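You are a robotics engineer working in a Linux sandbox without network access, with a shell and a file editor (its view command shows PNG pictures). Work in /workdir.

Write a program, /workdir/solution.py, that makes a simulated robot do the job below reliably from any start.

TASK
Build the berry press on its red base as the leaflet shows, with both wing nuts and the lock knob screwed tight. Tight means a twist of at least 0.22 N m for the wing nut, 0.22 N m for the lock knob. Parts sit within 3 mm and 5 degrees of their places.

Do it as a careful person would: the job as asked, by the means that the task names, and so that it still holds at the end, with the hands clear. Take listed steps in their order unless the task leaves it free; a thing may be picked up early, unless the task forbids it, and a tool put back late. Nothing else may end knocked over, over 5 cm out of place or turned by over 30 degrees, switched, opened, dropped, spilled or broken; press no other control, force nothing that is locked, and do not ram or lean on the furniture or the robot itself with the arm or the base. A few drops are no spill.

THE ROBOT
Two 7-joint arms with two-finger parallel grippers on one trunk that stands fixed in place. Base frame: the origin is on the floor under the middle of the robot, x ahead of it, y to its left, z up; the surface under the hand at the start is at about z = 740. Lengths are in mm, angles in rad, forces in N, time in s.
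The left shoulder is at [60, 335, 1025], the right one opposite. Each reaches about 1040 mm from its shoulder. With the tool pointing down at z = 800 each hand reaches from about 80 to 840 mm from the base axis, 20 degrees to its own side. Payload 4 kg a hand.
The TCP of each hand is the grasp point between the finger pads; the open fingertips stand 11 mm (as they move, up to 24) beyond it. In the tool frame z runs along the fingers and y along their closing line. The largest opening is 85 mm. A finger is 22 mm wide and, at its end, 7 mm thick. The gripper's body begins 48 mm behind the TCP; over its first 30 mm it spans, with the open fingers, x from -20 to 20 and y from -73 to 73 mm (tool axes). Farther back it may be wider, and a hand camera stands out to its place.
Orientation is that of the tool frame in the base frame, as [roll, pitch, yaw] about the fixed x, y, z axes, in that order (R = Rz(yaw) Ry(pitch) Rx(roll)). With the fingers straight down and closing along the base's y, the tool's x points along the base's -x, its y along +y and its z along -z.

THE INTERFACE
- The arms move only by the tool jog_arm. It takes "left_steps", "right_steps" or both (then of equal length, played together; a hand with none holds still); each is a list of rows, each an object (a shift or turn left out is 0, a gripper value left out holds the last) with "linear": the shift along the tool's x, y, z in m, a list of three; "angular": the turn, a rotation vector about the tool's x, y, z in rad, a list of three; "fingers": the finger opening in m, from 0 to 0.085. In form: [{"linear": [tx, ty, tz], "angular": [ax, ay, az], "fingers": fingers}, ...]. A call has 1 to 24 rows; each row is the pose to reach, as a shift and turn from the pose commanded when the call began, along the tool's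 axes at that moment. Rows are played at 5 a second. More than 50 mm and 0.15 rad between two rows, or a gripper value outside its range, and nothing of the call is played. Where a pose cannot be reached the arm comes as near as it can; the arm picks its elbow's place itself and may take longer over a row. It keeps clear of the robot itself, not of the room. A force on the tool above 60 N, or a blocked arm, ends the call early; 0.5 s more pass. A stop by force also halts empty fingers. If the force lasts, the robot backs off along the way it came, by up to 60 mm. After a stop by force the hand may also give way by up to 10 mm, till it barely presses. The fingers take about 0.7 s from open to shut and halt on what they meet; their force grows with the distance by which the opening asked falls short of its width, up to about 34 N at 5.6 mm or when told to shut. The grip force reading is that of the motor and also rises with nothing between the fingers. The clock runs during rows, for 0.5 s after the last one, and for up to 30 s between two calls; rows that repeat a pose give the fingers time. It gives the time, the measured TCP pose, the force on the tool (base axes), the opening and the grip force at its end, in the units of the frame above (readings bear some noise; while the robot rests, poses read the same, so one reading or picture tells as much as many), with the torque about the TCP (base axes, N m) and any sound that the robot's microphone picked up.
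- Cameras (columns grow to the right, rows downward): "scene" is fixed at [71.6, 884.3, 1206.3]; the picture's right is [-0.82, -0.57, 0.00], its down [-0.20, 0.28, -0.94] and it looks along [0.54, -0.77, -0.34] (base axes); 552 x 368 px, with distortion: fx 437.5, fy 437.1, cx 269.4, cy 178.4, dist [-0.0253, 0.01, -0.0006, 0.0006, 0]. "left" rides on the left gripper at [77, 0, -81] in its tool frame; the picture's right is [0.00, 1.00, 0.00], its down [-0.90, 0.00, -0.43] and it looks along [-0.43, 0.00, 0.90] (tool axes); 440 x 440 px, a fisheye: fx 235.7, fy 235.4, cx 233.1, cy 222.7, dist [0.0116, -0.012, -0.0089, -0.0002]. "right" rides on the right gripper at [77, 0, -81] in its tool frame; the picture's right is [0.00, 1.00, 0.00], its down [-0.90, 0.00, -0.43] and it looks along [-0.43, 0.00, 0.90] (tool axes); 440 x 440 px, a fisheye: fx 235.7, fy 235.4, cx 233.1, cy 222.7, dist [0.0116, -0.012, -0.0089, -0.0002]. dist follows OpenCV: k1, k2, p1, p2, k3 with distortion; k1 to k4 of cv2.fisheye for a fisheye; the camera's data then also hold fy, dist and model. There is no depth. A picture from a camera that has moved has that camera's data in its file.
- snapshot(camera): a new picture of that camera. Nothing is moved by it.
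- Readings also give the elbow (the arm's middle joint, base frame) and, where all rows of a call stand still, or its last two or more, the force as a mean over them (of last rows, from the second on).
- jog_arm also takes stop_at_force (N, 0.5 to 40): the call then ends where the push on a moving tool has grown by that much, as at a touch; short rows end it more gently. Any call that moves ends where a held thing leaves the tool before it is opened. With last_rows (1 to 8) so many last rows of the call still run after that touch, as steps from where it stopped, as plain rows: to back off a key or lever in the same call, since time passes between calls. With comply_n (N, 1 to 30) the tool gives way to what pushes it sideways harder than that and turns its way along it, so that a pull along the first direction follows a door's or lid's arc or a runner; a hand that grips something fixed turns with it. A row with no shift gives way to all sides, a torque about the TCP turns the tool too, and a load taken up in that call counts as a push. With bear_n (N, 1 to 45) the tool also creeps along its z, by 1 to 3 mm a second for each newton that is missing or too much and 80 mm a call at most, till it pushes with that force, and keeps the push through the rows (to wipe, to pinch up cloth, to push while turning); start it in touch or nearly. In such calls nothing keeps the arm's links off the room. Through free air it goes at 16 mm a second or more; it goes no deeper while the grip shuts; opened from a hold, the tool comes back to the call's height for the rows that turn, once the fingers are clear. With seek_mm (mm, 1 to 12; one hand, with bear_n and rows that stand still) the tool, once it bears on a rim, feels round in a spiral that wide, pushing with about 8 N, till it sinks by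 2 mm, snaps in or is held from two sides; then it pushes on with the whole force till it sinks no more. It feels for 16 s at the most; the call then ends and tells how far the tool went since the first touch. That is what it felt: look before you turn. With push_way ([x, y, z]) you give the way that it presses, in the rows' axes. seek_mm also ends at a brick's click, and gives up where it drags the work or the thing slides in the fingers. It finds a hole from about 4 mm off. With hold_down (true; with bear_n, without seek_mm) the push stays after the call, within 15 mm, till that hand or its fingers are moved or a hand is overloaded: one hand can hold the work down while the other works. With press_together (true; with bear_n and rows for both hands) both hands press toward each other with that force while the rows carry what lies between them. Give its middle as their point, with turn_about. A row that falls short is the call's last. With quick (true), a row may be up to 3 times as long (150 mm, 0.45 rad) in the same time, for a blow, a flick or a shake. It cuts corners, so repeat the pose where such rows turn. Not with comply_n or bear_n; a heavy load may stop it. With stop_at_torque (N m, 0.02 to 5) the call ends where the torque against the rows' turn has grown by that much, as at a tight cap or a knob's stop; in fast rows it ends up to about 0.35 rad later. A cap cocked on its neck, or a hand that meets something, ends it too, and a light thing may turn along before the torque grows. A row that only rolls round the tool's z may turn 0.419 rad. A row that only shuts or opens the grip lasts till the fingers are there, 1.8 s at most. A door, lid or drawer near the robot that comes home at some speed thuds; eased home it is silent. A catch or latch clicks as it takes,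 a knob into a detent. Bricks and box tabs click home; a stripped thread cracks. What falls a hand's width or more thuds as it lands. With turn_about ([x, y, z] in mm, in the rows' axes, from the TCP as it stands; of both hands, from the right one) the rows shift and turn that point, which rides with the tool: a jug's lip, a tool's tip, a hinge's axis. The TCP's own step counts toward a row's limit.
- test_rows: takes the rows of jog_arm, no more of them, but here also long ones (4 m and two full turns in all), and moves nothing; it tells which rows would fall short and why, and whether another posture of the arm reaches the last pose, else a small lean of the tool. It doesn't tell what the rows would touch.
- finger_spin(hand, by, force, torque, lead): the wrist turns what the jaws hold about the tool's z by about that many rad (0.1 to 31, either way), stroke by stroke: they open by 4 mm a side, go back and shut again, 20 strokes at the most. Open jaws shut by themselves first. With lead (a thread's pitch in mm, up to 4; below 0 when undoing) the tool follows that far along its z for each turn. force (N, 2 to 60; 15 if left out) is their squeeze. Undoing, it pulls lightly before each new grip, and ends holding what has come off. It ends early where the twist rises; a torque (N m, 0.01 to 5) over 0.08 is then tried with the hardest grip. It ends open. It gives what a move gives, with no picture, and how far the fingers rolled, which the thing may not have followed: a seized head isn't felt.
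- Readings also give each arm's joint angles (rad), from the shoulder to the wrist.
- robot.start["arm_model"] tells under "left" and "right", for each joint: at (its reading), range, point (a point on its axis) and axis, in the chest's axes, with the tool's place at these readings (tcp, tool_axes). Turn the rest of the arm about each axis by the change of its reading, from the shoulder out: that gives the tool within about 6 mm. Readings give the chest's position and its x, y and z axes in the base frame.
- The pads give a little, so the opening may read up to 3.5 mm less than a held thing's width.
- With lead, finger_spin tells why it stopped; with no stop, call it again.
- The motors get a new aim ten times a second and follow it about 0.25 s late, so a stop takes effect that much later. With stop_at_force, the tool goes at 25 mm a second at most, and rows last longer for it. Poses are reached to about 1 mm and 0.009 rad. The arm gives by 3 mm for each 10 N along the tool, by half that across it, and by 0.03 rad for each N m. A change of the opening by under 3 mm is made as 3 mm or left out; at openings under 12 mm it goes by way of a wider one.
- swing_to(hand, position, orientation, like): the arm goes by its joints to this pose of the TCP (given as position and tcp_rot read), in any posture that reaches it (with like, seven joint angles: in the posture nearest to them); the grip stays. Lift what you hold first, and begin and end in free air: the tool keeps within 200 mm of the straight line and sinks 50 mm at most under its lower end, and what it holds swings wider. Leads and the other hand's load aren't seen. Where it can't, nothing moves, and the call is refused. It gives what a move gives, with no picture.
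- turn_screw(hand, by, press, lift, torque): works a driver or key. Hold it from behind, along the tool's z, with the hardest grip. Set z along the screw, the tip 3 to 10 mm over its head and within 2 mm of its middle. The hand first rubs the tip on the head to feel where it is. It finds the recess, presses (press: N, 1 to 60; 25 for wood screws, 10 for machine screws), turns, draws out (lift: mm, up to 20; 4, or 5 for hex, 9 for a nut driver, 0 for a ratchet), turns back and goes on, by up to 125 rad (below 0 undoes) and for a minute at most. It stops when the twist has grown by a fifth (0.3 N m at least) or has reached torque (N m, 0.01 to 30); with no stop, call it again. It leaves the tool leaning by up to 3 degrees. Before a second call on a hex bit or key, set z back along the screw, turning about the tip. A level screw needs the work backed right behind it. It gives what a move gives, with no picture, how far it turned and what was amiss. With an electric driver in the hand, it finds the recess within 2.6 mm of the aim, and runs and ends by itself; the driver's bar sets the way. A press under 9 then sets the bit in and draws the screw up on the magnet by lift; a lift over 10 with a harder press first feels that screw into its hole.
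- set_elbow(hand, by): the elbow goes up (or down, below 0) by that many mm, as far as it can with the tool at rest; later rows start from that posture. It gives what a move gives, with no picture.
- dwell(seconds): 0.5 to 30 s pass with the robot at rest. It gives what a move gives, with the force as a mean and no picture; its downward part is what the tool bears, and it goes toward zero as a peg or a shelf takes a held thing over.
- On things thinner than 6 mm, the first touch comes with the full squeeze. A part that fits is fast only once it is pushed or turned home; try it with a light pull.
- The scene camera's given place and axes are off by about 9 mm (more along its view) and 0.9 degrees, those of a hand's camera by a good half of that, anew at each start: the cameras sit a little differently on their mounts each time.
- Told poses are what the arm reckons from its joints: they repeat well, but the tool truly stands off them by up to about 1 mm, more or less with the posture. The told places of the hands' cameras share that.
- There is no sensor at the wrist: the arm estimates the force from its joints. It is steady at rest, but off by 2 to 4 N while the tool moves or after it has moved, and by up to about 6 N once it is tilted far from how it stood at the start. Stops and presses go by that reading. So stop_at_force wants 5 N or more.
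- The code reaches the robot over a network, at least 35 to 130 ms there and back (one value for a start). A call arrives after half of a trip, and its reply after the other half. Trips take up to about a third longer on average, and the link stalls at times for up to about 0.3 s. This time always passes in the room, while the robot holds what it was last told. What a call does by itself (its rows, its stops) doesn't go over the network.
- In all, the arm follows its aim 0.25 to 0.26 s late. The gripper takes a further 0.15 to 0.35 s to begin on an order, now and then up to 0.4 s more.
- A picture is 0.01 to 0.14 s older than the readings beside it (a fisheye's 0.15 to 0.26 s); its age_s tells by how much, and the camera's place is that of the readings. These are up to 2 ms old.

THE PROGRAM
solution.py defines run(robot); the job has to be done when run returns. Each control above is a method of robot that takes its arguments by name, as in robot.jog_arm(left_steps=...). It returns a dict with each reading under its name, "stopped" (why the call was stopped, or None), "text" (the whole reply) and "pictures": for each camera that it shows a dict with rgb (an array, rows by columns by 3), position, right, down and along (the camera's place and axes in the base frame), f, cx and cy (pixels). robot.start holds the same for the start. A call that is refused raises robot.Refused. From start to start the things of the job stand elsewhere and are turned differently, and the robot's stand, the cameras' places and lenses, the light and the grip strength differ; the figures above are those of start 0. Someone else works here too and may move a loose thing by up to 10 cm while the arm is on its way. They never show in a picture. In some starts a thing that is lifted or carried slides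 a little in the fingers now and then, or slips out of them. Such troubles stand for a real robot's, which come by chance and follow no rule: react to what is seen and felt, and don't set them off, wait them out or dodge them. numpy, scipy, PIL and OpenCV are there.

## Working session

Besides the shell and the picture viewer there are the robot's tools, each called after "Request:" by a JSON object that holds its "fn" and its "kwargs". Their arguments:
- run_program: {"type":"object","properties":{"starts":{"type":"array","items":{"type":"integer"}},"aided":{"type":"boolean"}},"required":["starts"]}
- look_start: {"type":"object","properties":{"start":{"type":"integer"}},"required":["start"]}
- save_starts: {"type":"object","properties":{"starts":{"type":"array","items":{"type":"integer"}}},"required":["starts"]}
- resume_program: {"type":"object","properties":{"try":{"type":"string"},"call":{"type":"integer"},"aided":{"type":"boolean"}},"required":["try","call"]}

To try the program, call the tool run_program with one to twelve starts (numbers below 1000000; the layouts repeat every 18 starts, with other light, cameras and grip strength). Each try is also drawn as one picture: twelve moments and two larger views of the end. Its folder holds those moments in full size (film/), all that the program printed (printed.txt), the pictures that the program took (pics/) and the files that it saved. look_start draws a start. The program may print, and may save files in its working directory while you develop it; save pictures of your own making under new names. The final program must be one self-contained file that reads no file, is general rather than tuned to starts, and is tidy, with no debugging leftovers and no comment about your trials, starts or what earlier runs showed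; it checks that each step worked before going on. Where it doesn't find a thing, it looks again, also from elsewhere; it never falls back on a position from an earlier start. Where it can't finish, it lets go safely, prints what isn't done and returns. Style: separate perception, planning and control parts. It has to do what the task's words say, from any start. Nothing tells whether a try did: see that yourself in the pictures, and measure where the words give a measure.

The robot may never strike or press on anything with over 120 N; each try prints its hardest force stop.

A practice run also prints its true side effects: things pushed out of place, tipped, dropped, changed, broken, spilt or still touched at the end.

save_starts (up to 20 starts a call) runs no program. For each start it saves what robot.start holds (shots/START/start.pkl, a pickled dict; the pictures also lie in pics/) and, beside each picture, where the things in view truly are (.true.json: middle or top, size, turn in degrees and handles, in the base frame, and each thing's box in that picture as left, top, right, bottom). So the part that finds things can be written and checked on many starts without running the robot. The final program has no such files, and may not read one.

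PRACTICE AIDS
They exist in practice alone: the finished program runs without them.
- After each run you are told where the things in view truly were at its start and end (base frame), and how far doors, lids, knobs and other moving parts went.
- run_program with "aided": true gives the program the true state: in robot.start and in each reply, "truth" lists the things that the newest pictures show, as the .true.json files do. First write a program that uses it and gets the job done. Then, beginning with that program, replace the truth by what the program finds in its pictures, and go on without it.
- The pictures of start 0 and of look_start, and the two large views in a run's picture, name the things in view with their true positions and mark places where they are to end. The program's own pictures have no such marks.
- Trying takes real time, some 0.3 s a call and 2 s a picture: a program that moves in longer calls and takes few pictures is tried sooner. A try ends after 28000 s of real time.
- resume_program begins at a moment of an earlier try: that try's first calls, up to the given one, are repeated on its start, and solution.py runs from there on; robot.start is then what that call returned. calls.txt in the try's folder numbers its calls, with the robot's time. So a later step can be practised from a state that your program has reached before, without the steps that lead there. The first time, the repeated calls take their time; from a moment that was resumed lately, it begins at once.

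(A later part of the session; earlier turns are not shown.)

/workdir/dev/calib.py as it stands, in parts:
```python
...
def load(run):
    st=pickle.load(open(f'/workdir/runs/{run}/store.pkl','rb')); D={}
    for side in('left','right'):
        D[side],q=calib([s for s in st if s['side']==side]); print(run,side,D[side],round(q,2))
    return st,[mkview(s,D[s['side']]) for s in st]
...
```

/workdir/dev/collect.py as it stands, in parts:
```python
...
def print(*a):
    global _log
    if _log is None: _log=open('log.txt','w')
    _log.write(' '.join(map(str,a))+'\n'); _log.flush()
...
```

```bash
cd /workdir; sed -n 1,300p src/c_perception.py
```

```text
# ======================================================================================
# Perception: cameras, edge fits of the models, and the search for things on the table
# ======================================================================================

CAMERA = pose([77, 0, -81], np.array([[0, -0.90266, -0.43035], [1, 0, 0], [0, -0.43035, 0.90266]]))
TABLE_COLOUR = np.array([180.0, 150.0, 110.0])
TO_CHANNELS = np.array([[1, 1, 1], [3, -3, 0], [0, 3, -3]], np.float32).T / 3
# Outline of the open gripper as its own camera sees it: ends of straight pieces, tool frame.
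GRIPPER_OUTLINE = np.reshape([
    8.98, -48.67, 9.74, 8.61, -44.75, 9.78, 3.08, -43.3, 12.18, -9.84, -43.47, 12.43,
    -13.01, -43.48, 6.42, -12.99, -43.43, -23.51, 9.33, -44.89, 3.1, 9.29, -44.91, -0.3,
    5.07, -57.07, -3.06, 5.46, -56.9, -22.69, 5.55, -66.94, -32.54, 5.6, -62.05, -30.77,
    10.42, -74.77, -42.83, 10.76, -72.39, -58.59, 10.6, -71.14, -34.5, 10.65, -69.44, -34.16,
    15.65, -39.83, -55.76, 15.79, -31.72, -65.22, -13.4, -62.26, -44.49, -13.51, -59.91, -63.26,
    6.24, -22.41, -53.11, 6.42, -20.51, -51.61, 6.26, -19.08, -50.66, 6.1, -16.32, -49.43,
    8.55, -13.67, -48.18, 8.63, -7.7, -48.24, 8.64, -4.81, -49.1, 8.74, -0.34, -50.33], (-1, 2, 3))
OUTLINE_BIAS = pose([0.85, 0, 0], Y * -0.0015)


def told_pose(picture):
    u, _, vt = np.linalg.svd(np.column_stack([picture['right'], picture['down'], picture['along']]))
    return pose(picture['position'], u @ vt)


def tint_of(name, channels):
    """How well (0..1) colours, given as brightness, red - green and green - blue, suit a tint."""
    light = channels[..., 0]
    red, yellow = channels[..., 1] / (light + 12), channels[..., 2] / (light + 12)
    if name == 'red':
        return ramp(red - 1.5 * yellow, 0.0, 0.3)
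    if name == 'oak':
        return ramp(red, 0.08, 0.16) * ramp(yellow - 0.4 * red, 0, 0.05) * ramp(yellow - red, 0.3, 0.2)
    if name == 'brass':
        return ramp(yellow, 0.42, 0.6)
    if name == 'black':
        return ramp(light, 115, 80) * ramp(np.maximum(red, yellow), 0.2, 0.1)
    return ramp(light, 60, 90) * ramp(np.maximum(red, yellow), 0.21, 0.13)


class View:
    """A picture with its camera's pose and the grippers that may stand in the way."""

    def __init__(self, picture, camera, grippers=()):
        self.camera, self.eye, self.grippers = camera, camera[:3, 3], grippers
        self.focal = np.array([picture['f'], picture['fy']])
        self.centre = np.array([picture['cx'], picture['cy']])
        self.dist, self.fisheye = np.array(picture['dist'], float), picture['model'] == 'fisheye'
        self.rgb = picture['rgb']
        self.gain = np.ones(3)

    @property
    def channels(self):
        return cv2.transform(self.rgb.astype(np.float32), (TO_CHANNELS.T * self.gain).astype(np.float32))

    def project(self, points):
        p = (points - self.eye) @ self.camera[:3, :3]
        k = self.dist
        if self.fisheye:
            off = np.hypot(p[..., 0], p[..., 1]) + 1e-9
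            angle = np.arctan2(off, p[..., 2])
            a2 = np.minimum(angle, 1.2) ** 2
            scale = angle * (1 + a2 * (k[0] + a2 * (k[1] + a2 * (k[2] + a2 * k[3])))) / off
        else:
            depth = np.maximum(p[..., 2], 1e-3)
            r2 = np.minimum((p[..., 0] ** 2 + p[..., 1] ** 2) / depth ** 2, 2)
            scale = (1 + r2 * (k[0] + r2 * k[1])) / depth
        return p[..., :2] * scale[..., None] * self.focal + self.centre

    def in_frame(self, pixels):
        u, v = pixels[..., 0], pixels[..., 1]
        inside = (u > 3) & (v > 3) & (u < self.rgb.shape[1] - 4) & (v < self.rgb.shape[0] - 4)
        return inside & (np.hypot(u - self.centre[0], v - self.centre[1]) < 236) if self.fisheye else inside

    def sees(self, points, others=()):
        """Which points are in the picture and hidden by no gripper and none of the other things."""
        seen = self.in_frame(self.project(points))
        for width, T in self.grippers:
            if seen.any():
                back = inverse(T)
                seen[seen] = ~gripper_shape(width).hides(carry(back, points[seen]), carry(back, self.eye), -0.7)
        for other in others:
            seen[seen] = ~other.hides(points[seen], self.eye)
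        return seen

    @staticmethod
    def sample(image, pixels, how=cv2.INTER_LINEAR):
        flat = pixels.astype(np.float32).reshape(len(pixels), -1, 2)
        return cv2.remap(image, flat, None, how).reshape(pixels.shape[:-1] + image.shape[2:])

    def colours(self, pixels, how=cv2.INTER_LINEAR):
        return (self.sample(self.rgb, pixels, how) * self.gain).astype(np.float32) @ TO_CHANNELS

    def balance(self, table):
        """Scale the colours so that the bare table top looks the same in every picture."""
        top = carry(table, lattice(np.arange(-330, 331, 15), np.arange(-540, 541, 15), [0]))
        top = top[norm(top - self.eye) < 600]
        top = top[self.sees(top)]
        if len(top) > 30:
            rgb = self.sample(self.rgb, self.project(top)).astype(float) + 1
            warm = rgb[(rgb[:, 0] > 1.15 * rgb[:, 2]) & (rgb[:, 1] > 0.7 * rgb[:, 0])]
            if len(warm) > 20:
                self.gain = TABLE_COLOUR / np.median(warm[warm[:, 1] >= np.percentile(warm[:, 1], 30)], axis=0)

    def edges_near(self, points, tangents, reach):
        """Edges across the given lines: the lines' normals, and offsets (px) and weights of edges."""
        pixels = self.project(points)
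        along = unit(self.project(points + 0.05 * tangents) - pixels)
        normal = along[:, ::-1] * [1, -1]
        steps = np.arange(-reach - 1.5, reach + 1.51, 0.5)
        spots = pixels[:, None, None] + normal[:, None, None] * steps[:, None, None] \
            + along[:, None, None] * np.array([-1.2, 0, 1.2])[:, None]
        profile = self.colours(spots, cv2.INTER_CUBIC).mean(2)
        slope = norm(profile[:, 3:] - profile[:, :-3]) / np.sqrt((profile[:, 3:, 0] + profile[:, :-3, 0] + 30) / 110)
        before, here, after = slope[:, :-2], slope[:, 1:-1], slope[:, 2:]
        peak = (here >= before) & (here > after)
        offset = steps[2:-3] + 0.25 + 0.25 * peak * (before - after) / np.minimum(before - 2 * here + after, -1e-6)
        return normal, offset, peak * here ** 2 / (here ** 2 + 64)

    def slopes(self, points, normal):
        """How far (px) each point moves along its normal for each mm that it is shifted."""
        pixels = self.project(points)
        return np.column_stack([((self.project(points + 0.01 * axis) - pixels) * normal).sum(1) for axis in (X, Y, Z)]) * 100


def settle_on_edges(jacobian, offsets, weights, width, prior, pull):
    """The step that lays lines on the edges near them, and the certainty of that step."""
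    step = np.zeros(len(prior))
    for _ in range(6):
        near = weights * np.exp(-0.5 * ((offsets - (jacobian @ step)[:, None]) / width) ** 2)
        found = near.sum(1)
        target = (near * offsets).sum(1) / (found + 1e-9)
        weighted = jacobian.T * (found / (found + 0.15) / width ** 2)
        certainty = weighted @ jacobian + prior
        step = np.linalg.solve(certainty, weighted @ target + prior @ pull)
    return step, certainty


def calibrate_mount(pictures):
    """The camera's pose on its hand, from the outline of the open gripper in its pictures."""
    grey = np.sort([p['rgb'].mean(2, dtype=np.float32) for p in pictures], axis=0)[len(pictures) // 2:].mean(0)
    picture = dict(pictures[0], rgb=np.dstack([grey] * 3))
    pieces = np.vstack([GRIPPER_OUTLINE, GRIPPER_OUTLINE * [1, -1, 1]])
    run = pieces[:, 1] - pieces[:, 0]
    points = np.vstack([pieces[:, 0] + share * run for share in (0.1, 0.5, 0.9)])
    tangents = np.tile(unit(run), (3, 1))

    def view(error):
        return View(picture, CAMERA @ pose(error[:3], error[3:] / 300))

    error, random = np.zeros(6), np.random.RandomState(0)
    normal = view(error).edges_near(points, tangents, 1)[0]
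    slope = np.dstack([cv2.Sobel(cv2.GaussianBlur(grey, (0, 0), 1.3), cv2.CV_32F, *d) for d in ((1, 0), (0, 1))])
    for spread in (1, 0.4, 0.15):
        tries = error + random.randn(1200, 6) * [5, 5, 5, 3, 3, 3] * spread
        found = View.sample(slope, np.array([view(e).project(points) for e in tries]))
        error = tries[np.sqrt(abs((found * normal).sum(2))).sum(1).argmax()]
    for width in (2, 1.5, 1, 0.7, 0.6):
        pixels = view(error).project(points)
        normal, offsets, weights = view(error).edges_near(points, tangents, np.ceil(3 * width))
        weights[(pixels[:, 1] > 434) | (norm(pixels - view(error).centre) > 244)] = 0
        jacobian = np.column_stack([((view(error + 1e-3 * e).project(points) - pixels) * normal).sum(1) * 1e3
                                    for e in np.eye(6)])
        error = error + settle_on_edges(jacobian, offsets, weights, width, np.eye(6) / 25, -error)[0]
    return view(error).camera @ OUTLINE_BIAS


def camera_pose(picture, tool, mount):
    """The camera's pose; both told orientations are rounded, so their mean is used."""
    return pose(tool[:3, 3], blend(tool, told_pose(picture) @ inverse(CAMERA), 0.5)[:3, :3]) @ mount


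class Thing:
    """A thing of some kind at a pose, with the evidence for it."""

    def __init__(self, kind, T):
        self.kind, self.pose = kind, T
        self.support = self.colour = self.shown = 0.0
        self.views = []

    @property
    def middle(self):
        return carry(self.pose, self.kind.middle)

    @property
    def score(self):
        return self.support * (0.3 + 0.7 * self.colour) * min(1, 0.6 + self.shown)

    def hides(self, points, eye):
        hidden = np.zeros(len(points), bool)
        ray = points - eye
        share = np.clip(ray @ (self.middle - eye) / (ray ** 2).sum(1), 0, 1)
        near = norm(eye + share[:, None] * ray - self.middle) < self.kind.radius
        if near.any():
            back = inverse(self.pose)
            hidden[near] = self.kind.shape.hides(carry(back, points[near]), carry(back, eye))
        return hidden

    def gap(self, points, radii=0.0, cap=1.0):
        """Free room between balls and the thing, at most `cap`."""
        gaps = np.full(len(points), float(cap))
        radii = np.broadcast_to(radii, len(points))
        away = points - self.middle
        near = np.nonzero(np.einsum('ij,ij->i', away, away) < (self.kind.radius + radii + cap) ** 2)[0]
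        if len(near):
            gaps[near] = self.kind.shape.gap(carry(inverse(self.pose), points[near]), radii[near], cap)
        return gaps

    def lines_in(self, view, others):
        """The thing's lines that the view shows, in the thing's frame."""
        eye = carry(inverse(self.pose), view.eye)
        points, tangents = self.kind.shape.outline(eye)
        keep = (norm(np.cross(tangents, unit(points - eye))) > 0.25) & ~self.kind.shape.hides(points, eye)
        whole = keep.sum()
        keep[keep] = view.sees(carry(self.pose, points[keep]), others)
        return points[keep], tangents[keep], keep.sum() / max(whole, 1)

    def fit(self, views, spread, others=(), widths=(2.5, 1.5, 1, 0.7), axes=np.eye(3)):
        """Lay the model on the edges in the views. `spread`: how far the pose may be off,
        in mm along and rad about the axes."""
        first, middle = self.pose, self.middle
        both = np.kron(np.eye(2), axes)
        prior = both @ np.diag(1 / np.square(spread)) @ both.T
        for turn, width in enumerate(widths):
            if turn in (0, len(widths) - 2):
                shown = [(view, *self.lines_in(view, others)[:2]) for view in views]
            rows = []
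            for view, points, tangents in shown:
                if len(points) > 2:
                    points = carry(self.pose, points)
                    normal, *edges = view.edges_near(points, tangents @ self.pose[:3, :3].T, np.ceil(3 * width))
                    slopes = view.slopes(points, normal)
                    rows.append((np.hstack([slopes, np.cross(points - self.middle, slopes)]), *edges))
            if not rows:
                break
            pull = np.r_[middle - self.middle, turn_between(self.pose, first)]
            step, certainty = settle_on_edges(*(np.vstack(part) for part in zip(*rows)), width, prior, pull)
            self.pose = shifted(turned(self.pose, step[3:], self.middle), step[:3])
            self.doubt = np.sqrt(np.diag(np.linalg.inv(certainty)))
        return self.judge(views, others)

    def judge(self, views, others=()):
        """Measure how much of the model lies on edges, and how well the colour suits."""
        support, colour, self.shown = [], [], 0.0
        for view in views:
            points, tangents, share = self.lines_in(view, others)
            if len(points) < 3:
                continue
            self.shown += share / len(views)
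            _, offsets, weights = view.edges_near(carry(self.pose, points), tangents @ self.pose[:3, :3].T, 2)
            support.append((weights * np.exp(-0.5 * (offsets / 0.8) ** 2)).max(1))
            core = carry(self.pose, self.kind.core)
            core = core[view.sees(core, others)]
            if len(core) and self.kind.tint:
                colour.append(tint_of(self.kind.tint, view.colours(view.project(core))))
        self.support = np.concatenate(support).mean() if support else 0.0
        self.colour = np.concatenate(colour).mean() if colour else float(self.kind.tint is None)
        return self


class Flat:
    """A view cast on the table top, in cells of a window: colours, edge directions, their weight,
    and the height up to which known things cover each cell."""

    def __init__(self, view, window, cell, low, high, table, known):
        self.eye, self.low, self.cell = carry(inverse(window), view.eye) / cell, low, cell
        x, y = np.meshgrid(np.arange(low[0], high[0]), np.arange(low[1], high[1]))
        points = carry(window, np.dstack([x, y, 0 * x]) * cell)
        blurred = cv2.GaussianBlur(view.channels, (0, 0), max(0.4 * view.focal[0] / self.eye[2], 0.4))
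        self.colours = view.sample(blurred, view.project(points))
        coarse = points[::4, ::4]
        seen = view.sees(coarse.reshape(-1, 3)).reshape(coarse.shape[:2])
        seen = ndimage.binary_erosion(seen).repeat(4, 0).repeat(4, 1)[:len(x), :len(x.T)]
        self.weight = (seen * (self.eye[2] * cell / norm(points - view.eye)) ** 3).astype(np.float32)
        dx, dy = (cv2.Sobel(self.colours, cv2.CV_32F, *d, scale=1 / 8) for d in ((1, 0), (0, 1)))
        xx, yy, xy = (dx * dx).sum(2), (dy * dy).sum(2), (dx * dy).sum(2)
        on_table = (abs(carry(inverse(table.pose), points)[..., :2]) < TABLE_HALF).all(2)
        strength = (0.4 + 0.6 * on_table.astype(np.float32)) / (xx + yy + 0.15 * (self.colours[..., 0] + 15))
        self.cover = np.zeros(x.shape, np.float32)
        solids = []
        for thing in [table, *known]:
            T = inverse(window) @ thing.pose
            spots, tangents, _ = thing.lines_in(view, ())
            cv2.polylines(strength, self.cast(carry(T, spots[:, None] + tangents[:, None] * [[-5], [5]])), False, 0, 2)
            solids += [carry(T, solid) for solid in thing.kind.shape.solids]
        for solid in sorted(solids, key=lambda solid: solid[:, 2].max()):
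            cv2.fillConvexPoly(self.cover, cv2.convexHull(self.cast(solid)), solid[:, 2].max())
        self.edges = np.dstack([(xx - yy) * strength, 2 * xy * strength])

    def cast(self, points):
        points = points / self.cell
        scale = self.eye[2] / np.maximum(self.eye[2] - points[..., 2:], 0.2 * self.eye[2])
        return np.round(self.eye[:2] + (points[..., :2] - self.eye[:2]) * scale - self.low).astype(np.int32)

    def tint(self, name):
        """How well each cell suits a tint; oak is told by being deeper in colour than the wood around it."""
        suits = tint_of(name, self.colours)
        if name == 'oak':
            depth = (self.colours[..., 1] + self.colours[..., 2]) / (self.colours[..., 0] + 12)
```

```bash
cd /workdir; sed -n 301,570p src/c_perception.py; cat dev/dry.py dev/all.sh dev/build.py dev/t11.py dev/data.py
```

```text
            around = cv2.blur(np.dstack([depth * suits, suits]) * self.weight[..., None], (int(90 / self.cell),) * 2)
            suits = suits * ramp(depth - around[..., 0] / (around[..., 1] + 1e-6), -0.01, 0.06)
        return suits[..., None]

    def lifted(self, image, height, size):
        """The weighted image, and its weight, as it lies on a level plane at this height."""
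        weight = (self.weight * (self.cover < height + 4))[..., None]
        scale = self.eye[2] / max(self.eye[2] - height / self.cell, 1)
        origin = self.eye[:2] - (size // 2 + self.eye[:2]) * scale - self.low
        return cv2.warpAffine(np.dstack([image * weight, weight]), np.c_[np.eye(2) * scale, origin], tuple(size),
                              flags=cv2.INTER_LINEAR | cv2.WARP_INVERSE_MAP)


class Evidence:
    """Edges and colours from several views, laid together on level planes over a window."""

    def __init__(self, views, window, half, cell, table, known=(), border=130):
        self.window, self.cell = window, cell
        self.reach, self.border = np.round(np.array(half) / cell).astype(int), int(border / cell)
        self.flats, self.layers = [], {}
        edge = self.reach + self.border
        for view in views:
            eye = carry(inverse(window), view.eye) / cell
            low = np.maximum(np.minimum(-edge, -1.5 * edge - 0.5 * eye[:2]), eye[:2] - 2 * eye[2])
            high = np.minimum(np.maximum(edge, 1.5 * edge - 0.5 * eye[:2]), eye[:2] + 2 * eye[2])
            if (high - low).min() > 10:
                self.flats.append(Flat(view, window, cell, low, high, table, known))

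    def gather(self, images, height):
        """The mean of the views' images at a height over the table, and how well that is seen."""
        size = 2 * (self.reach + self.border) + 1
        total = sum(flat.lifted(image, height, size) for flat, image in zip(self.flats, images))
        return cv2.split(total / (total[..., -1:] + 0.1))

    def edges(self, height):
        height = 3 * round(height / 3)
        if height not in self.layers:
            self.layers[height] = self.gather([flat.edges for flat in self.flats], height)
        return self.layers[height]

    def add(self, total, layer, offset, share):
        x, y = round(offset[0] / self.cell) + self.border, round(offset[1] / self.cell) + self.border
        cv2.scaleAdd(layer[y:y + total.shape[0], x:x + total.shape[1]], share, total, total)

    def search(self, kind, rests, count):
        """The best guesses for a thing of this kind that lies in one of the given ways."""
        if not self.flats:
            return []
        tints = kind.tint and [flat.tint(kind.tint) - 0.4 for flat in self.flats]
        tint_at = functools.lru_cache(None)(lambda height: self.gather(tints, height)[0])
        guesses = []
        for rest in rests:
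            points, angles = top_lines(kind, rest)
            core = carry(rest, kind.core)
            best = np.full(tuple(2 * self.reach[::-1] + 1), -1, np.float32)
            best_yaw = np.zeros_like(best)
            for yaw in yaws_of(kind, rest, 1.6 * self.cell):
                spin, score = pose(turn=Z * yaw), np.zeros_like(best)
                for k, (point, angle) in enumerate(zip(carry(spin, points).tolist(), angles + 2 * yaw)):
                    cos, sin, shown = self.edges(point[2])
                    self.add(score, cos, point, np.cos(angle) / len(points))
                    self.add(score, sin, point, np.sin(angle) / len(points))
                    if k % 3 == 0:
                        self.add(score, shown, point, -0.6 / len(points))
                for point in carry(spin, core).tolist() if tints else ():
                    self.add(score, tint_at(6 * round(point[2] / 6 + 0.4)), point, 0.6 / len(core))
                best_yaw[score > best] = yaw
                np.maximum(best, score, best)
            rows, columns = np.nonzero(best == cv2.dilate(best, np.ones((int(16 / self.cell) | 1,) * 2)))
            for rank, k in enumerate(np.argsort(-best[rows, columns])[:count]):
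                at = (np.array([columns[k], rows[k]]) - self.reach) * self.cell
                T = self.window @ pose([*at, 0], Z * best_yaw[rows[k], columns[k]]) @ rest
                guesses.append((best[rows[k], columns[k]] + 0.2 * (rank == 0 and any(rest is r for r in kind.rests)), T))
        return [T for _, T in sorted(guesses, key=lambda guess: -guess[0])]


def top_lines(kind, rest, most=56):
    """Level lines of a lying thing that show from above: points and doubled angles of their normals."""
    shape = kind.shape.moved(rest)
    points, tangents = shape.outline(np.array([1.0, 2.0, 3000.0]))
    shown = np.mean([~shape.hides(points, eye) for eye in circle(150, 400, 6, 0.3)], axis=0)
    keep = np.nonzero((shown > 0.7) & (abs(tangents[:, 2]) < 0.6))[0]
    keep = np.random.RandomState(0).permutation(keep)[:most]
    return points[keep], 2 * np.arctan2(tangents[keep, 1], tangents[keep, 0]) + np.pi


def yaws_of(kind, rest, step):
    """The turns on the table that look different, `step` mm apart at the thing's far end."""
    if kind.round and abs(rest[2, 2]) > 0.99:
        return [0.0]
    twice = any(np.allclose(HALF_TURN @ rest, rest @ twin, atol=0.1) for twin in kind.twins)
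    span = np.pi if twice else 2 * np.pi
    far = min(norm(carry(rest, kind.corners)[:, :2]).max(), 90)
    return np.linspace(0, span, int(span * far / step) + 1, endpoint=False)


LEVEL = np.array([5, 5, 0.3, 0.005, 0.005, 0.1])
FLAT = np.array([5, 5, 0.002, 1e-5, 1e-5, 0.1])
LOOSE = np.array([5, 5, 6, 0.2, 0.2, 0.1])


def nearest_views(views, point, most=5):
    """The nearest views that have the point in their frame."""
    views = [view for view in views if view.in_frame(view.project(point))]
    return sorted(views, key=lambda view: norm(view.eye - point))[:most]


def clashes(thing, others):
    """Whether the thing would stand inside the table or one of the others."""
    skin = carry(thing.pose, thing.kind.skin)
    if skin[:, 2].min() < TABLE_Z - 5:
        return True
    for other in others:
        if norm(other.middle - thing.middle) < other.kind.radius + thing.kind.radius:
            inner = (other.gap(np.vstack([skin, carry(thing.pose, thing.kind.core)])) < -3).sum()
            inner += (thing.gap(carry(other.pose, np.vstack([other.kind.skin, other.kind.core]))) < -3).sum()
            if inner > 3 or norm(other.middle - thing.middle) < 10 and other.kind is thing.kind:
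                return True
    return False


def best_fit(kind, T, views, others, widths=(2.5, 1.5, 1, 0.7)):
    """Fit a guess, level as it is unless it clearly fits better when let loose."""
    thing = Thing(kind, T)
    views = nearest_views(views, thing.middle)
    thing.fit(views, LEVEL, others, widths)
    if kind.leans and len(views) > 1 and thing.score > 0.2:
        loose = Thing(kind, T).fit(views, LOOSE, others, widths[:1] + widths)
        if loose.score > thing.score + 0.02:
            thing = loose
    if kind is BASE and thing.score > 0.3:
        turns = [Thing(kind, thing.pose @ pose(turn=Z * k * np.pi / 4)).judge(views, others) for k in range(8)]
        thing = max(turns, key=lambda t: t.score).fit(views, LEVEL, others, widths[1:])
    thing.views = views
    return thing


def shake(thing, others, rounds):
    """Try to better a doubtful fit from disturbed poses."""
    random = np.random.RandomState(1)
    for _ in range(rounds):
        T = shifted(turned(thing.pose, random.randn(3) * 0.12, thing.middle), random.randn(3) * 4)
        other = Thing(thing.kind, T).fit(thing.views, LOOSE, others)
        if other.score > thing.score + 0.005 and not clashes(other, others):
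            other.views, thing = thing.views, other
    return thing


def plausible(kind, T, table, others):
    """Whether a guess has its weight over the table and is not for the most part inside another thing."""
    core = carry(T, kind.core)
    on_table = (abs(carry(inverse(table.pose), core.mean(0))[:2]) < TABLE_HALF).all()
    return on_table and not any((other.gap(core) < 0).mean() > 0.3 for other in others)


def find_things(views, window, half, cell, wanted, table, known):
    """Search a window of the table for so many things of each kind as `wanted` says."""
    found = []
    for least, leaning in ((0.56, False), (0.52, True), (0.42, True)):
        missing = {kind: count - sum(t.kind is kind for t in found) for kind, count in wanted.items()}
        if not any(missing.values()):
            break
        evidence = Evidence(views, window, half, cell, table, known + found)
        fits = []
        for kind, count in missing.items():
            if count:
                guesses = evidence.search(kind, kind.rests + leaning * kind.leans, count + 3)
                guesses = [T for T in guesses if plausible(kind, T, table, known + found)]
                fits += [best_fit(kind, T, views, known + found) for T in guesses[:count + 1 + len(kind.rests) + 4 * leaning]]
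        for thing in sorted(fits, key=lambda t: -t.score):
            if missing[thing.kind] and thing.shown > 0.1 and plausible(thing.kind, thing.pose, table, known + found):
                if leaning and thing.kind.leans and 0.35 < thing.score < 0.62 and len(thing.views) > 1:
                    thing = shake(thing, known + found, 6)
                if thing.score > least and not clashes(thing, known + found):
                    found.append(thing)
                    missing[thing.kind] -= 1
    return found


def find_leaflet(views, table):
    evidence = Evidence(views, table.pose, TABLE_HALF - [100, 250], 5.0, table, border=270)
    fits = [Thing(LEAFLET, T).fit(views, LEVEL * [4, 4, 9, 4, 4, 1], widths=(6, 4, 3, 2, 1))
            for T in evidence.search(LEAFLET, LEAFLET.rests, 5)]
    return max(fits, key=lambda thing: thing.score)


def guess_table(pictures):
    """The table's rough pose, from where the pictures show light wood and the red strips at its ends."""
    cell = 8.0
    x, y = np.meshgrid(np.arange(-500, 1500, cell), np.arange(-1500, 1500, cell))
    plane = np.dstack([x, y, 0 * x + TABLE_Z])
    votes = 0
    for picture in pictures:
        view = View(picture, told_pose(picture))
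        hue, depth, light = cv2.split(cv2.cvtColor(cv2.GaussianBlur(view.rgb, (0, 0), 0.8), cv2.COLOR_RGB2HSV))
        warm = (hue > 11) & (hue < 28) & (depth > 43) & (light > 40)
        masks = np.dstack([warm & (light > 0.72 * np.percentile(light[warm], 92)),
                           ((hue < 7) | (hue > 167)) & (depth > 63), light > 0]) & (light > 45)[..., None]
        if view.fisheye:
            masks[290:] = False
        ahead = (plane - view.eye) @ view.camera[:3, 2:3] > 0
        votes = votes + view.sample(masks.astype(np.float32), view.project(plane)) * ahead
    wood, red, seen = cv2.split(votes)
    wood, red = (2 * wood - seen + red) / np.maximum(seen, 1), red / np.maximum(seen, 1)
    around = np.dstack(np.meshgrid(*[np.arange(-800, 801, cell)] * 2))

    def best_place(yaw):
        deep, wide = abs(around @ heading(yaw)[:2]), abs(around @ heading(yaw + np.pi / 2)[:2])
        top = (deep < 350) & (wide < 600)
        strips = top & (wide > 555)
        expected = 1.0 * (top & ~strips) - 0.7 * ((deep < 290) & (wide < 495)) - ((deep < 410) & (wide < 660) & ~top)
        score = sum(cv2.filter2D(image, -1, kernel.astype(np.float32), borderType=cv2.BORDER_CONSTANT)
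                    for image, kernel in ((wood, expected), (red, 4 * strips)))
        return score.max(), yaw, plane.reshape(-1, 3)[score.argmax()].tolist()

    yaw = max(map(best_place, np.radians(np.arange(-88, 90, 4))))[1]
    _, yaw, at = max(map(best_place, yaw + np.radians(np.arange(-3, 3.1, 0.5))))
    return Thing(TABLE, pose(at, Z * yaw))


CLOSE_WIDTHS = (4, 2.5, 1.5, 1, 0.7)


def laid_level(thing):
    """The pose nearest to the thing's own in which it rests on the bare table, and how far off that is (mm)."""
    kind, best = thing.kind, (thing.pose, np.inf)
    for rest, twin in itertools.product(kind.rests, kind.twins):
        up = thing.pose[:3, :3] @ (rest @ twin)[2, :3]
        T = turned(thing.pose, unit(np.cross(up, Z)) * np.arccos(np.clip(up[2], -1, 1)), thing.middle)
        T = shifted(T, Z * (TABLE_Z - carry(T, kind.corners)[:, 2].min()))
        best = min(best, (T, norm(carry(T, kind.corners) - carry(thing.pose, kind.corners)).max()), key=lambda pair: pair[1])
    return best


def settle(thing, others):
    """Lay a thing level, unless it shows clearly that it leans on something."""
    T, off = laid_level(thing)
    if off < 2.5 or not thing.kind.leans:
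        thing.pose = T if thing.kind is not LEAFLET else thing.pose
    elif off < 12 and thing.views:
        level = Thing(thing.kind, T).fit(thing.views, FLAT, others)
        propped = any(other.gap(carry(thing.pose, thing.kind.skin), 0, 3).min() < 3 for other in others)
        if level.score > thing.judge(thing.views, others).score - (0.01 if propped else 0.08) and not clashes(level, others):
            thing.pose = laid_level(level)[0]


def refit(thing, views, others):
    """A fresh fit of a thing in closer views; it keeps its tilt and height if it lies level."""
    fresh = Thing(thing.kind, thing.pose).fit(views, FLAT, others, CLOSE_WIDTHS)
    fresh.views = views + thing.views[:3]
    if laid_level(thing)[1] > 0.5:
        both = Thing(thing.kind, thing.pose).fit(fresh.views, LOOSE, others, CLOSE_WIDTHS).judge(views, others)
        if both.score > fresh.score - 0.03:
            both.views, fresh = fresh.views, both
    return fresh


def fit_in_hand(kind, T, tool, pinch, view, others):
    """Fit a held thing that was last known at T; it may have slid, or swung about the pinched spot."""
    spread = [3, 0.6, 3, 0.05, 0.12, 0.05]
    best = Thing(kind, T).fit([view], spread, others, (6,) + CLOSE_WIDTHS, tool[:3, :3])
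    for swing, slide in itertools.product((0, 0.15, -0.15, 0.35, -0.35, 0.6, -0.6), (0, 6)):
        if best.score < 0.55:
            guess = shifted(turned(T, swing * tool[:3, 1], pinch), -Z * slide)
            other = Thing(kind, guess).fit([view], spread, others, (6,) + CLOSE_WIDTHS, tool[:3, :3])
            best = other if other.score > best.score + 0.03 else best
    return best
from data import *
import sol,os
from sol import *
cv2.setNumThreads(1); import warnings; warnings.simplefilter('ignore')
VERB=os.environ.get('V')
class Fake:
    class Refused(Exception): pass
    def __init__(s,st):
        s.start=st; s.ch={k:Chain(st,k) for k in SIDES}; s.q={k:s.ch[k].told.copy() for k in SIDES}; s.T={k:s.ch[k].forward(s.q[k][None])[0][0] for k in SIDES}; s.w={k:85 for k in SIDES}; s.t=0; s.hold=0; s.swings=0; s.short=0
    def reply(s):
        r={'stopped':None}
        for k in SIDES:
            r[k+'_position']=s.T[k][:3,3]; r[k+'_tcp_rot']=Rotation.from_matrix(s.T[k][:3,:3]).as_euler('xyz'); r[k+'_joint angles']=s.q[k]; r[k+'_gripper_width']=s.w[k]; r[k+'_contact_force']=r[k+'_moment']=[0,0,0]
        return r
    def jog_arm(s,left_steps=None,right_steps=None,**kw):
        k='left' if left_steps else 'right'; rows=left_steps or right_steps
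        P=[s.T[k]]+[s.T[k]@pose(np.array(r['linear'])*1000,r['angular']) for r in rows]
        for a,b in zip(P,P[1:]): assert norm((a-b)[:3,3])<50 and norm(turn_between(a,b))<.42
        Q=s.ch[k].track(s.q[k],np.array(P))
        if Q is None: s.short+=1; print('   SHORT',P[-1][:3,3],s.q[k])
        else: s.q[k]=Q[-1]; s.T[k]=P[-1]
        if 'fingers' in rows[-1]: s.w[k]=rows[-1]['fingers']*1000 or s.hold
        s.t+=.6+sum(max(.2,norm((a-b)[:3,3])/25*('stop_at_force' in kw)) for a,b in zip(P,P[1:])); return s.reply()
    def swing_to(s,hand,position,orientation,like):
        T=pose(position,Rotation.from_euler('xyz',orientation).as_matrix()); c=s.ch[hand]; q=np.array(like)
        for _ in range(8):
            F,p,a=(x[0] for x in c.forward(q[None])); J=np.hstack([np.cross(a,F[:3,3]-p)/1000,a]).T; q=q+J.T@np.linalg.solve(J@J.T+1e-4*np.eye(6),np.r_[(T-F)[:3,3]/1000,turn_between(F,T)])
        s.t+=1+abs(q-s.q[hand]).max()/.35; s.q[hand]=q; s.T[hand]=T; s.swings+=1; return s.reply()
    def dwell(s,seconds): s.t+=seconds; return s.reply()
    def snapshot(s,camera): return {'pictures':{camera:None}}
Arm.look=lambda s:None
Job.confirm=lambda *a:np.eye(4)
Job.check_load=Job.measure_press=lambda *a:None
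Job.check_seated=lambda s,arm,t:s.fitted.append(t)
Lookout.search=Lookout.views_of=lambda *a:[]
def tilt(T): return round(np.degrees(np.arccos(np.clip(-T[2,2],-1,1))))
of=Job.fetch
def fetch(s,p):
    p.arm.robot.hold=p.width; s.log.append(f'{p.thing.kind.name[-5:]}:{p.arm.side[0]}{tilt(p.tool)}/w{p.width:.0f}/c{p.cost:.1f}'+(f'/slide{norm(p.slide):.0f}' if p.slide.any() else '')); of(s,p)
Job.fetch=fetch
orl=Job.release
def rel(s,arm):
    s.log[-1]+=f'>{tilt(arm.pose)}'+('T' if arm.carried.pose[2,3]<775 or arm.load.kind is STAVE and norm((arm.carried.pose-s.the(BASE).pose)[:2,3])>70 else ''); return orl(s,arm)
Job.release=rel
def go(n):
    t0=time.process_time(); R=Fake(start(n)); J=Job(R); J.log=[]; table,W=world(n)
    J.room.floor=TABLE_Z+235; shots=J.lookout.tour([(*x,365) for x in J.lookout.STATIONS]); J.room.floor=TABLE_Z; ts=R.t
    J.room.table.pose=table; J.room.things=W; V=survey(n)[1]
    for t in W: t.views=nearest_views(V,t.middle); settle(t,J.room.without(t))
    try:
        for kind in PARTS:
            for _ in range(sum(t.kind is kind for t in W)): J.fit(kind)
    except Stuck as e: J.log.append('STUCK '+str(e))
    print(n,'shots',len(shots),f'survey {ts:.0f}s total {R.t:.0f}s cpu {time.process_time()-t0:.0f} swings',R.swings,'short',R.short,' '.join(J.log),flush=True)
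if __name__=='__main__':
    for n in map(int,sys.argv[1:]): go(n)
#!/bin/bash
# run a per-layout script on all surveys in two processes
export OMP_NUM_THREADS=1 OPENBLAS_NUM_THREADS=1; cd /workdir/dev; python3 build.py
python3 $1 0 1 2 3 5 6 7 8 > /tmp/a 2>&1 & python3 $1 9 10 11 12 14 15 16 17 >/tmp/b 2>&1; wait; cat /tmp/a /tmp/b
import glob,sys
src=''.join(open(f).read() for f in sorted(glob.glob('/workdir/src/[a-z]_*.py')))
open('/workdir/dev/sol.py','w').write(src)
if len(sys.argv)>1: open('/workdir/solution.py','w').write(src+''.join(open(f).read() for f in sys.argv[1:] if f!='-'))
from dry import *
orr=Room.route
def route(s,arm,goal,posture,onward,width):
    r=orr(s,arm,goal,posture,onward,width)
    if r is None:
        print('NOROUTE',arm.side,arm.pose[:3,3],arm.pose[:3,2],goal[:3,3],goal[:3,2],arm.posture,posture,bool(arm.load))
        on=stepped([goal,*onward],STEP,TURN) if len(onward) else []
        Q=arm.chain.track(posture,np.array([goal,*on])); print('   onward alone',None if Q is None else s.arm_gap(arm,Q,np.array([goal,*on])).round(),end=' ')
        o=[]
        for h in TRAVEL_HEIGHTS:
            P,T=arm.chain.arc(s.vias(arm,posture,h,0),arm.pose,goal); r=s.risk(arm,T,width); o.append((round(float(r)) if np.isfinite(r) else 'inf',round(s.arm_gap(arm,P,T).min())))
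        print(o)
        raise Stuck('route')
    return r
if os.environ.get('R'): Room.route=route
oc=Job.choose
def choose(s,kind):
    p=oc(s,kind)
    if p is None:
        for t in s.room.without(*s.fitted):
            if t.kind is kind:
                sl=s.room.way_out(t); w=s.room.ways(kind,t.pose[None],[0],grasps_of(kind),LIFT,s.arms,[t],sl) if sl is not None else []
                print('NOPICK',kind.name,t.middle,t.pose[:3,2],t.pose[:3,0],'slide',sl,'ways',len(w),'near',[(o.kind.name,round(o.gap(carry(t.pose,kind.skin),0,20).min())) for o in s.room.without(t) if o.gap(carry(t.pose,kind.skin),0,20).min()<20])
        raise Stuck('pick')
    return p
Job.choose=choose
for n in map(int,sys.argv[1:]): print('--',n); go(n)
import sys,pickle,glob,json,time; sys.path.insert(0,'/workdir/dev')
import numpy as np
np.set_printoptions(suppress=True,precision=2,linewidth=200)
SURVEYS={int(d.split('start')[1]):d for d in glob.glob('/workdir/runs/00[45]_start*')}
NAMES={'base':'base','stave':'stave','hoop':'hoop','sleeve':'sleeve','plunger':'plunger','crossbar':'crossbar','nut':'wing nut','handle':'handle','knob':'lock knob','rack':'rack','rest':'rest'}
def truth(s):
    T={}
    for f in glob.glob(f'/workdir/shots/{s}/pics/*.true.json'):
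        d=json.load(open(f))
        for t in (d if isinstance(d,list) else d.get('things',d)): T[(t['name'],tuple(t['centre']))]=t
    return [dict(t,kind=NAMES[t['name'].split()[-1]]) for t in T.values()]
def store(s): return pickle.load(open(SURVEYS[s]+'/store.pkl','rb'))
def start(s): return pickle.load(open(f'/workdir/shots/{s}/start.pkl','rb'))
def survey(s):
    import sol,os
    st=store(s); f=f'/workdir/dev/cache_mount{s}.pkl'
    if os.path.exists(f): M=pickle.load(open(f,'rb'))
    else:
        M={k:sol.calibrate_mount([x['pic'] for x in st if x['side']==k]) for k in('left','right')}; pickle.dump(M,open(f,'wb'))
    x,y,yaw=pickle.load(open(SURVEYS[s]+'/table.pkl','rb')); table=sol.pose([x,y,740],sol.Z*yaw); V=[]
    for x in st:
        T=sol.pose(x['p'],x['R']); v=sol.View(x['pic'],sol.camera_pose(x['pic'],T,M[x['side']]),[(85,T)]); v.balance(table); v.name=x['name']; v.side=x['side']; V.append(v)
    return table,V
def overlay(view,things,centre=None,span=200,size=440,others=()):
    import sol,cv2
    if centre is None: M=np.eye(3)[:2]*size/440
    else:
        c=view.project(np.array(centre,float)); k=size/(span*235/np.linalg.norm(view.eye-centre)); M=np.array([[k,0,size/2-k*c[0]],[0,k,size/2-k*c[1]]])
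    im=cv2.warpAffine(np.clip(view.rgb*view.gain,0,255).astype(np.uint8)[...,::-1],M,(size,size),flags=cv2.INTER_CUBIC)
    for i,t in enumerate(things):
        P,_,_=t.lines_in(view,others)
        if len(P):
            for p in view.project(sol.carry(t.pose,P))@M[:,:2].T+M[:,2]: cv2.circle(im,tuple(int(a*16) for a in p),14,[(0,255,0),(255,0,0),(255,0,255),(255,255,0)][i%4],-1,cv2.LINE_AA,4)
    return im
def world(s):
    import sol
    table,L,F=pickle.load(open(f'/workdir/dev/cache_world{s}.pkl','rb')); K={k.name:k for k in sol.STOCK}; out=[sol.Thing(sol.LEAFLET,L)]
    for n,T,sc in F: t=sol.Thing(K[n],T); t.support=sc; t.colour=t.shown=1; out.append(t)
    return table,out
```

View /workdir/start0/pics/000_scene.png

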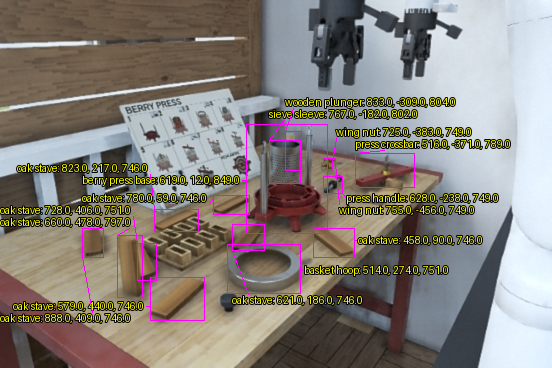

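```bash
cd /workdir; df -h . | tail -1; du -sh runs; ls runs/007_start72 runs/007_start72/pics | head -50; head -12 runs/007_start72/calls.txt | cut -c1-200; cat runs/007_start72/log.txt | cut -c1-260 | head -30; python3 -c "
import json,glob
f=glob.glob('shots/0/pics/*scene.true.json')[0]; d=json.load(open(f)); d=d if isinstance(d,list) else d['things']
for t in d[:20]: print({k:v for k,v in t.items() if k!='box'})" | cut -c1-250 | awk 'NR<=20' | grep -v stave
```

```text
/dev/vda        252G  2.1G   80G   3% /
647M	runs
runs/007_start72:
calls.txt
film
film.png
log.txt
pics
printed.txt
qlog.pkl
solution.py
store.pkl

runs/007_start72/pics:
000_left.json
000_left.png
000_right.json
000_right.png
000_scene.json
000_scene.png
007_right.json
007_right.png
012_right.json
012_right.png
017_right.json
017_right.png
026_left.json
026_left.png
030_left.json
030_left.png
034_left.json
034_left.png
039_left.json
039_left.png
044_left.json
044_left.png
049_left.json
049_left.png
053_left.json
053_left.png
057_left.json
057_left.png
059_right.json
059_right.png
1 5.4 s jog_arm
2 9.5 s jog_arm
3 11.1 s jog_arm
4 12.3 s dwell
5 12.5 s snapshot
6 15.3 s jog_arm
7 16.9 s jog_arm
8 18.2 s dwell
9 18.3 s snapshot
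10 20.4 s jog_arm
11 21.8 s jog_arm
12 23.1 s dwell
move left [ 330.  300. 1100.] plan [ 0.02 -0.1  -0.08  1.77 -0.01  1.46 -1.67] got [-0.11 -0.09 -0.19  1.77 -0.02  1.46 -1.65] err 0.2 9.5
grip62 t 11.1 p [ 416.9 -195.6 1112.2] cmd [ 416.9 -195.6 1112.2] F [-1.3, -0.7, 0.1] M [0.14, -0.1, -0.02] w 62.4 0.0 stop None {}
NO IK right [ 730.   -369.25  875.18] 0.4189958124712894
go t 15.3 p [ 730.5 -368.8  789.6] cmd [ 730.   -369.25  790.18] F [2.2, -0.9, -1.0] M [0.16, 0.4, -0.09] w 62.4 0.0 stop None {}
go t 16.9 p [ 730.1 -368.7  764.9] cmd [ 730.   -369.25  765.18] F [-0.6, -0.5, 0.7] M [0.08, -0.07, 0.02] w 62.0 0.0 stop None {}
grip0 t 20.4 p [ 730.1 -369.   764.9] cmd [ 730.   -369.25  765.18] F [-0.8, -0.5, 0.8] M [0.09, -0.04, 0.01] w 16.8 24.9 stop None {}
go t 21.8 p [ 729.8 -368.7  875.2] cmd [ 730.   -369.25  875.18] F [-0.1, -1.0, -2.5] M [0.15, 0.02, -0.04] w 16.8 24.9 stop None {}
move left [ 330.  300. 1100.] plan [ 0.02 -0.1  -0.08  1.77 -0.01  1.46 -1.67] got [-0.11 -0.09 -0.19  1.77 -0.02  1.46 -1.65] err 0.1 25.3
NO IK right [ 730.   -369.25 1025.18] 0.07700706602585981
move right [ 445.02  -13.75 1106.19] plan [ 0.68  0.45 -0.01  1.08  0.    1.61 -0.69] got [ 0.47  0.48 -0.39  1.07  0.18  1.62 -0.81] err 0.8 32.3
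move left [ 450.    108.76 1055.31] plan [-0.4   1.1  -0.34  1.99 -1.37  1.73  2.99] got [-0.69  1.29 -0.8   1.98 -1.19  1.31  2.86] err 0.6 41.4
move left [ 450.     28.76 1055.31] plan [-0.5   1.3  -0.81  1.99 -1.37  1.26  3.02] got [-0.52  1.33 -0.85  1.99 -1.35  1.2   3.  ] err 0.9 44.3
move right [ 436.25    4.98 1106.19] plan [ 0.69  0.47 -0.07  1.05  0.03  1.62 -2.32] got [ 0.68  0.47 -0.09  1.05  0.04  1.62 -2.33] err 0.4 49.4
move right [ 463.75   -4.98 1106.19] plan [ 0.66  0.51 -0.02  0.99  0.01  1.65  0.89] got [ 0.34  0.6  -0.73  0.96  0.38  1.7   0.64] err 0.1 57.7
move right [ 436.25   -7.93 1104.97] plan [ 0.26  0.23 -0.01  1.7  -0.85  1.13 -1.49] got [ 0.03  0.25 -0.3   1.69 -0.78  1.08 -1.54] err 0.5 66.0
move right [ 463.75  -14.97 1097.93] plan [ 0.16  0.3  -0.09  1.64 -0.82  1.14  1.66] got [-0.37  0.42 -0.87  1.61 -0.48  0.96  1.4 ] err 0.9 74.3
move right [ 445.02  -21.17 1091.73] plan [ 0.09  0.26 -0.18  1.71 -0.82  1.1   0.11] got [-0.19  0.3  -0.55  1.7  -0.7   1.02  0.01] err 0.5 79.4
move right [ 445.02  -16.19 1076.25] plan [-0.18  0.67 -0.27  2.06 -1.53  1.41  1.13] got [-0.51  0.81 -0.77  2.04 -1.4   1.06  1.09] err 0.7 83.3
{'name': 'berry press base', 'centre': [619.0, 12.0, 849.0], 'size': [244.0, 197.0, 218.0], 'yaw': -88.0, 'tilt': 0, 'foot_top_z': [740.0, 958.0]}
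{'name': 'basket hoop', 'centre': [514.0, 274.0, 751.0], 'size': [145.0, 145.0, 23.0], 'yaw': -76.0, 'tilt': 0, 'foot_top_z': [740.0, 763.0]}
{'name': 'sieve sleeve', 'centre': [767.0, -182.0, 802.0], 'size': [93.0, 93.0, 125.0], 'yaw': 173.0, 'tilt': 0, 'foot_top_z': [740.0, 865.0]}
{'name': 'wooden plunger', 'centre': [833.0, -309.0, 804.0], 'size': [84.0, 84.0, 128.0], 'yaw': -80.0, 'tilt': 0, 'foot_top_z': [740.0, 868.0]}
{'name': 'press crossbar', 'centre': [516.0, -371.0, 789.0], 'size': [242.0, 30.0, 99.0], 'yaw': 71.0, 'tilt': 0, 'foot_top_z': [740.0, 839.0]}
{'name': 'press handle', 'centre': [628.0, -238.0, 749.0], 'size': [135.0, 23.0, 19.0], 'yaw': -82.0, 'tilt': 0, 'foot_top_z': [740.0, 759.0]}
{'name': 'wing nut', 'centre': [725.0, -383.0, 749.0], 'size': [44.0, 19.0, 25.0], 'yaw': 160.0, 'tilt': 90, 'foot_top_z': [740.0, 759.0]}
{'name': 'wing nut', 'centre': [755.0, -456.0, 749.0], 'size': [44.0, 19.0, 25.0], 'yaw': 52.0, 'tilt': 90, 'foot_top_z': [740.0, 759.0]}
```

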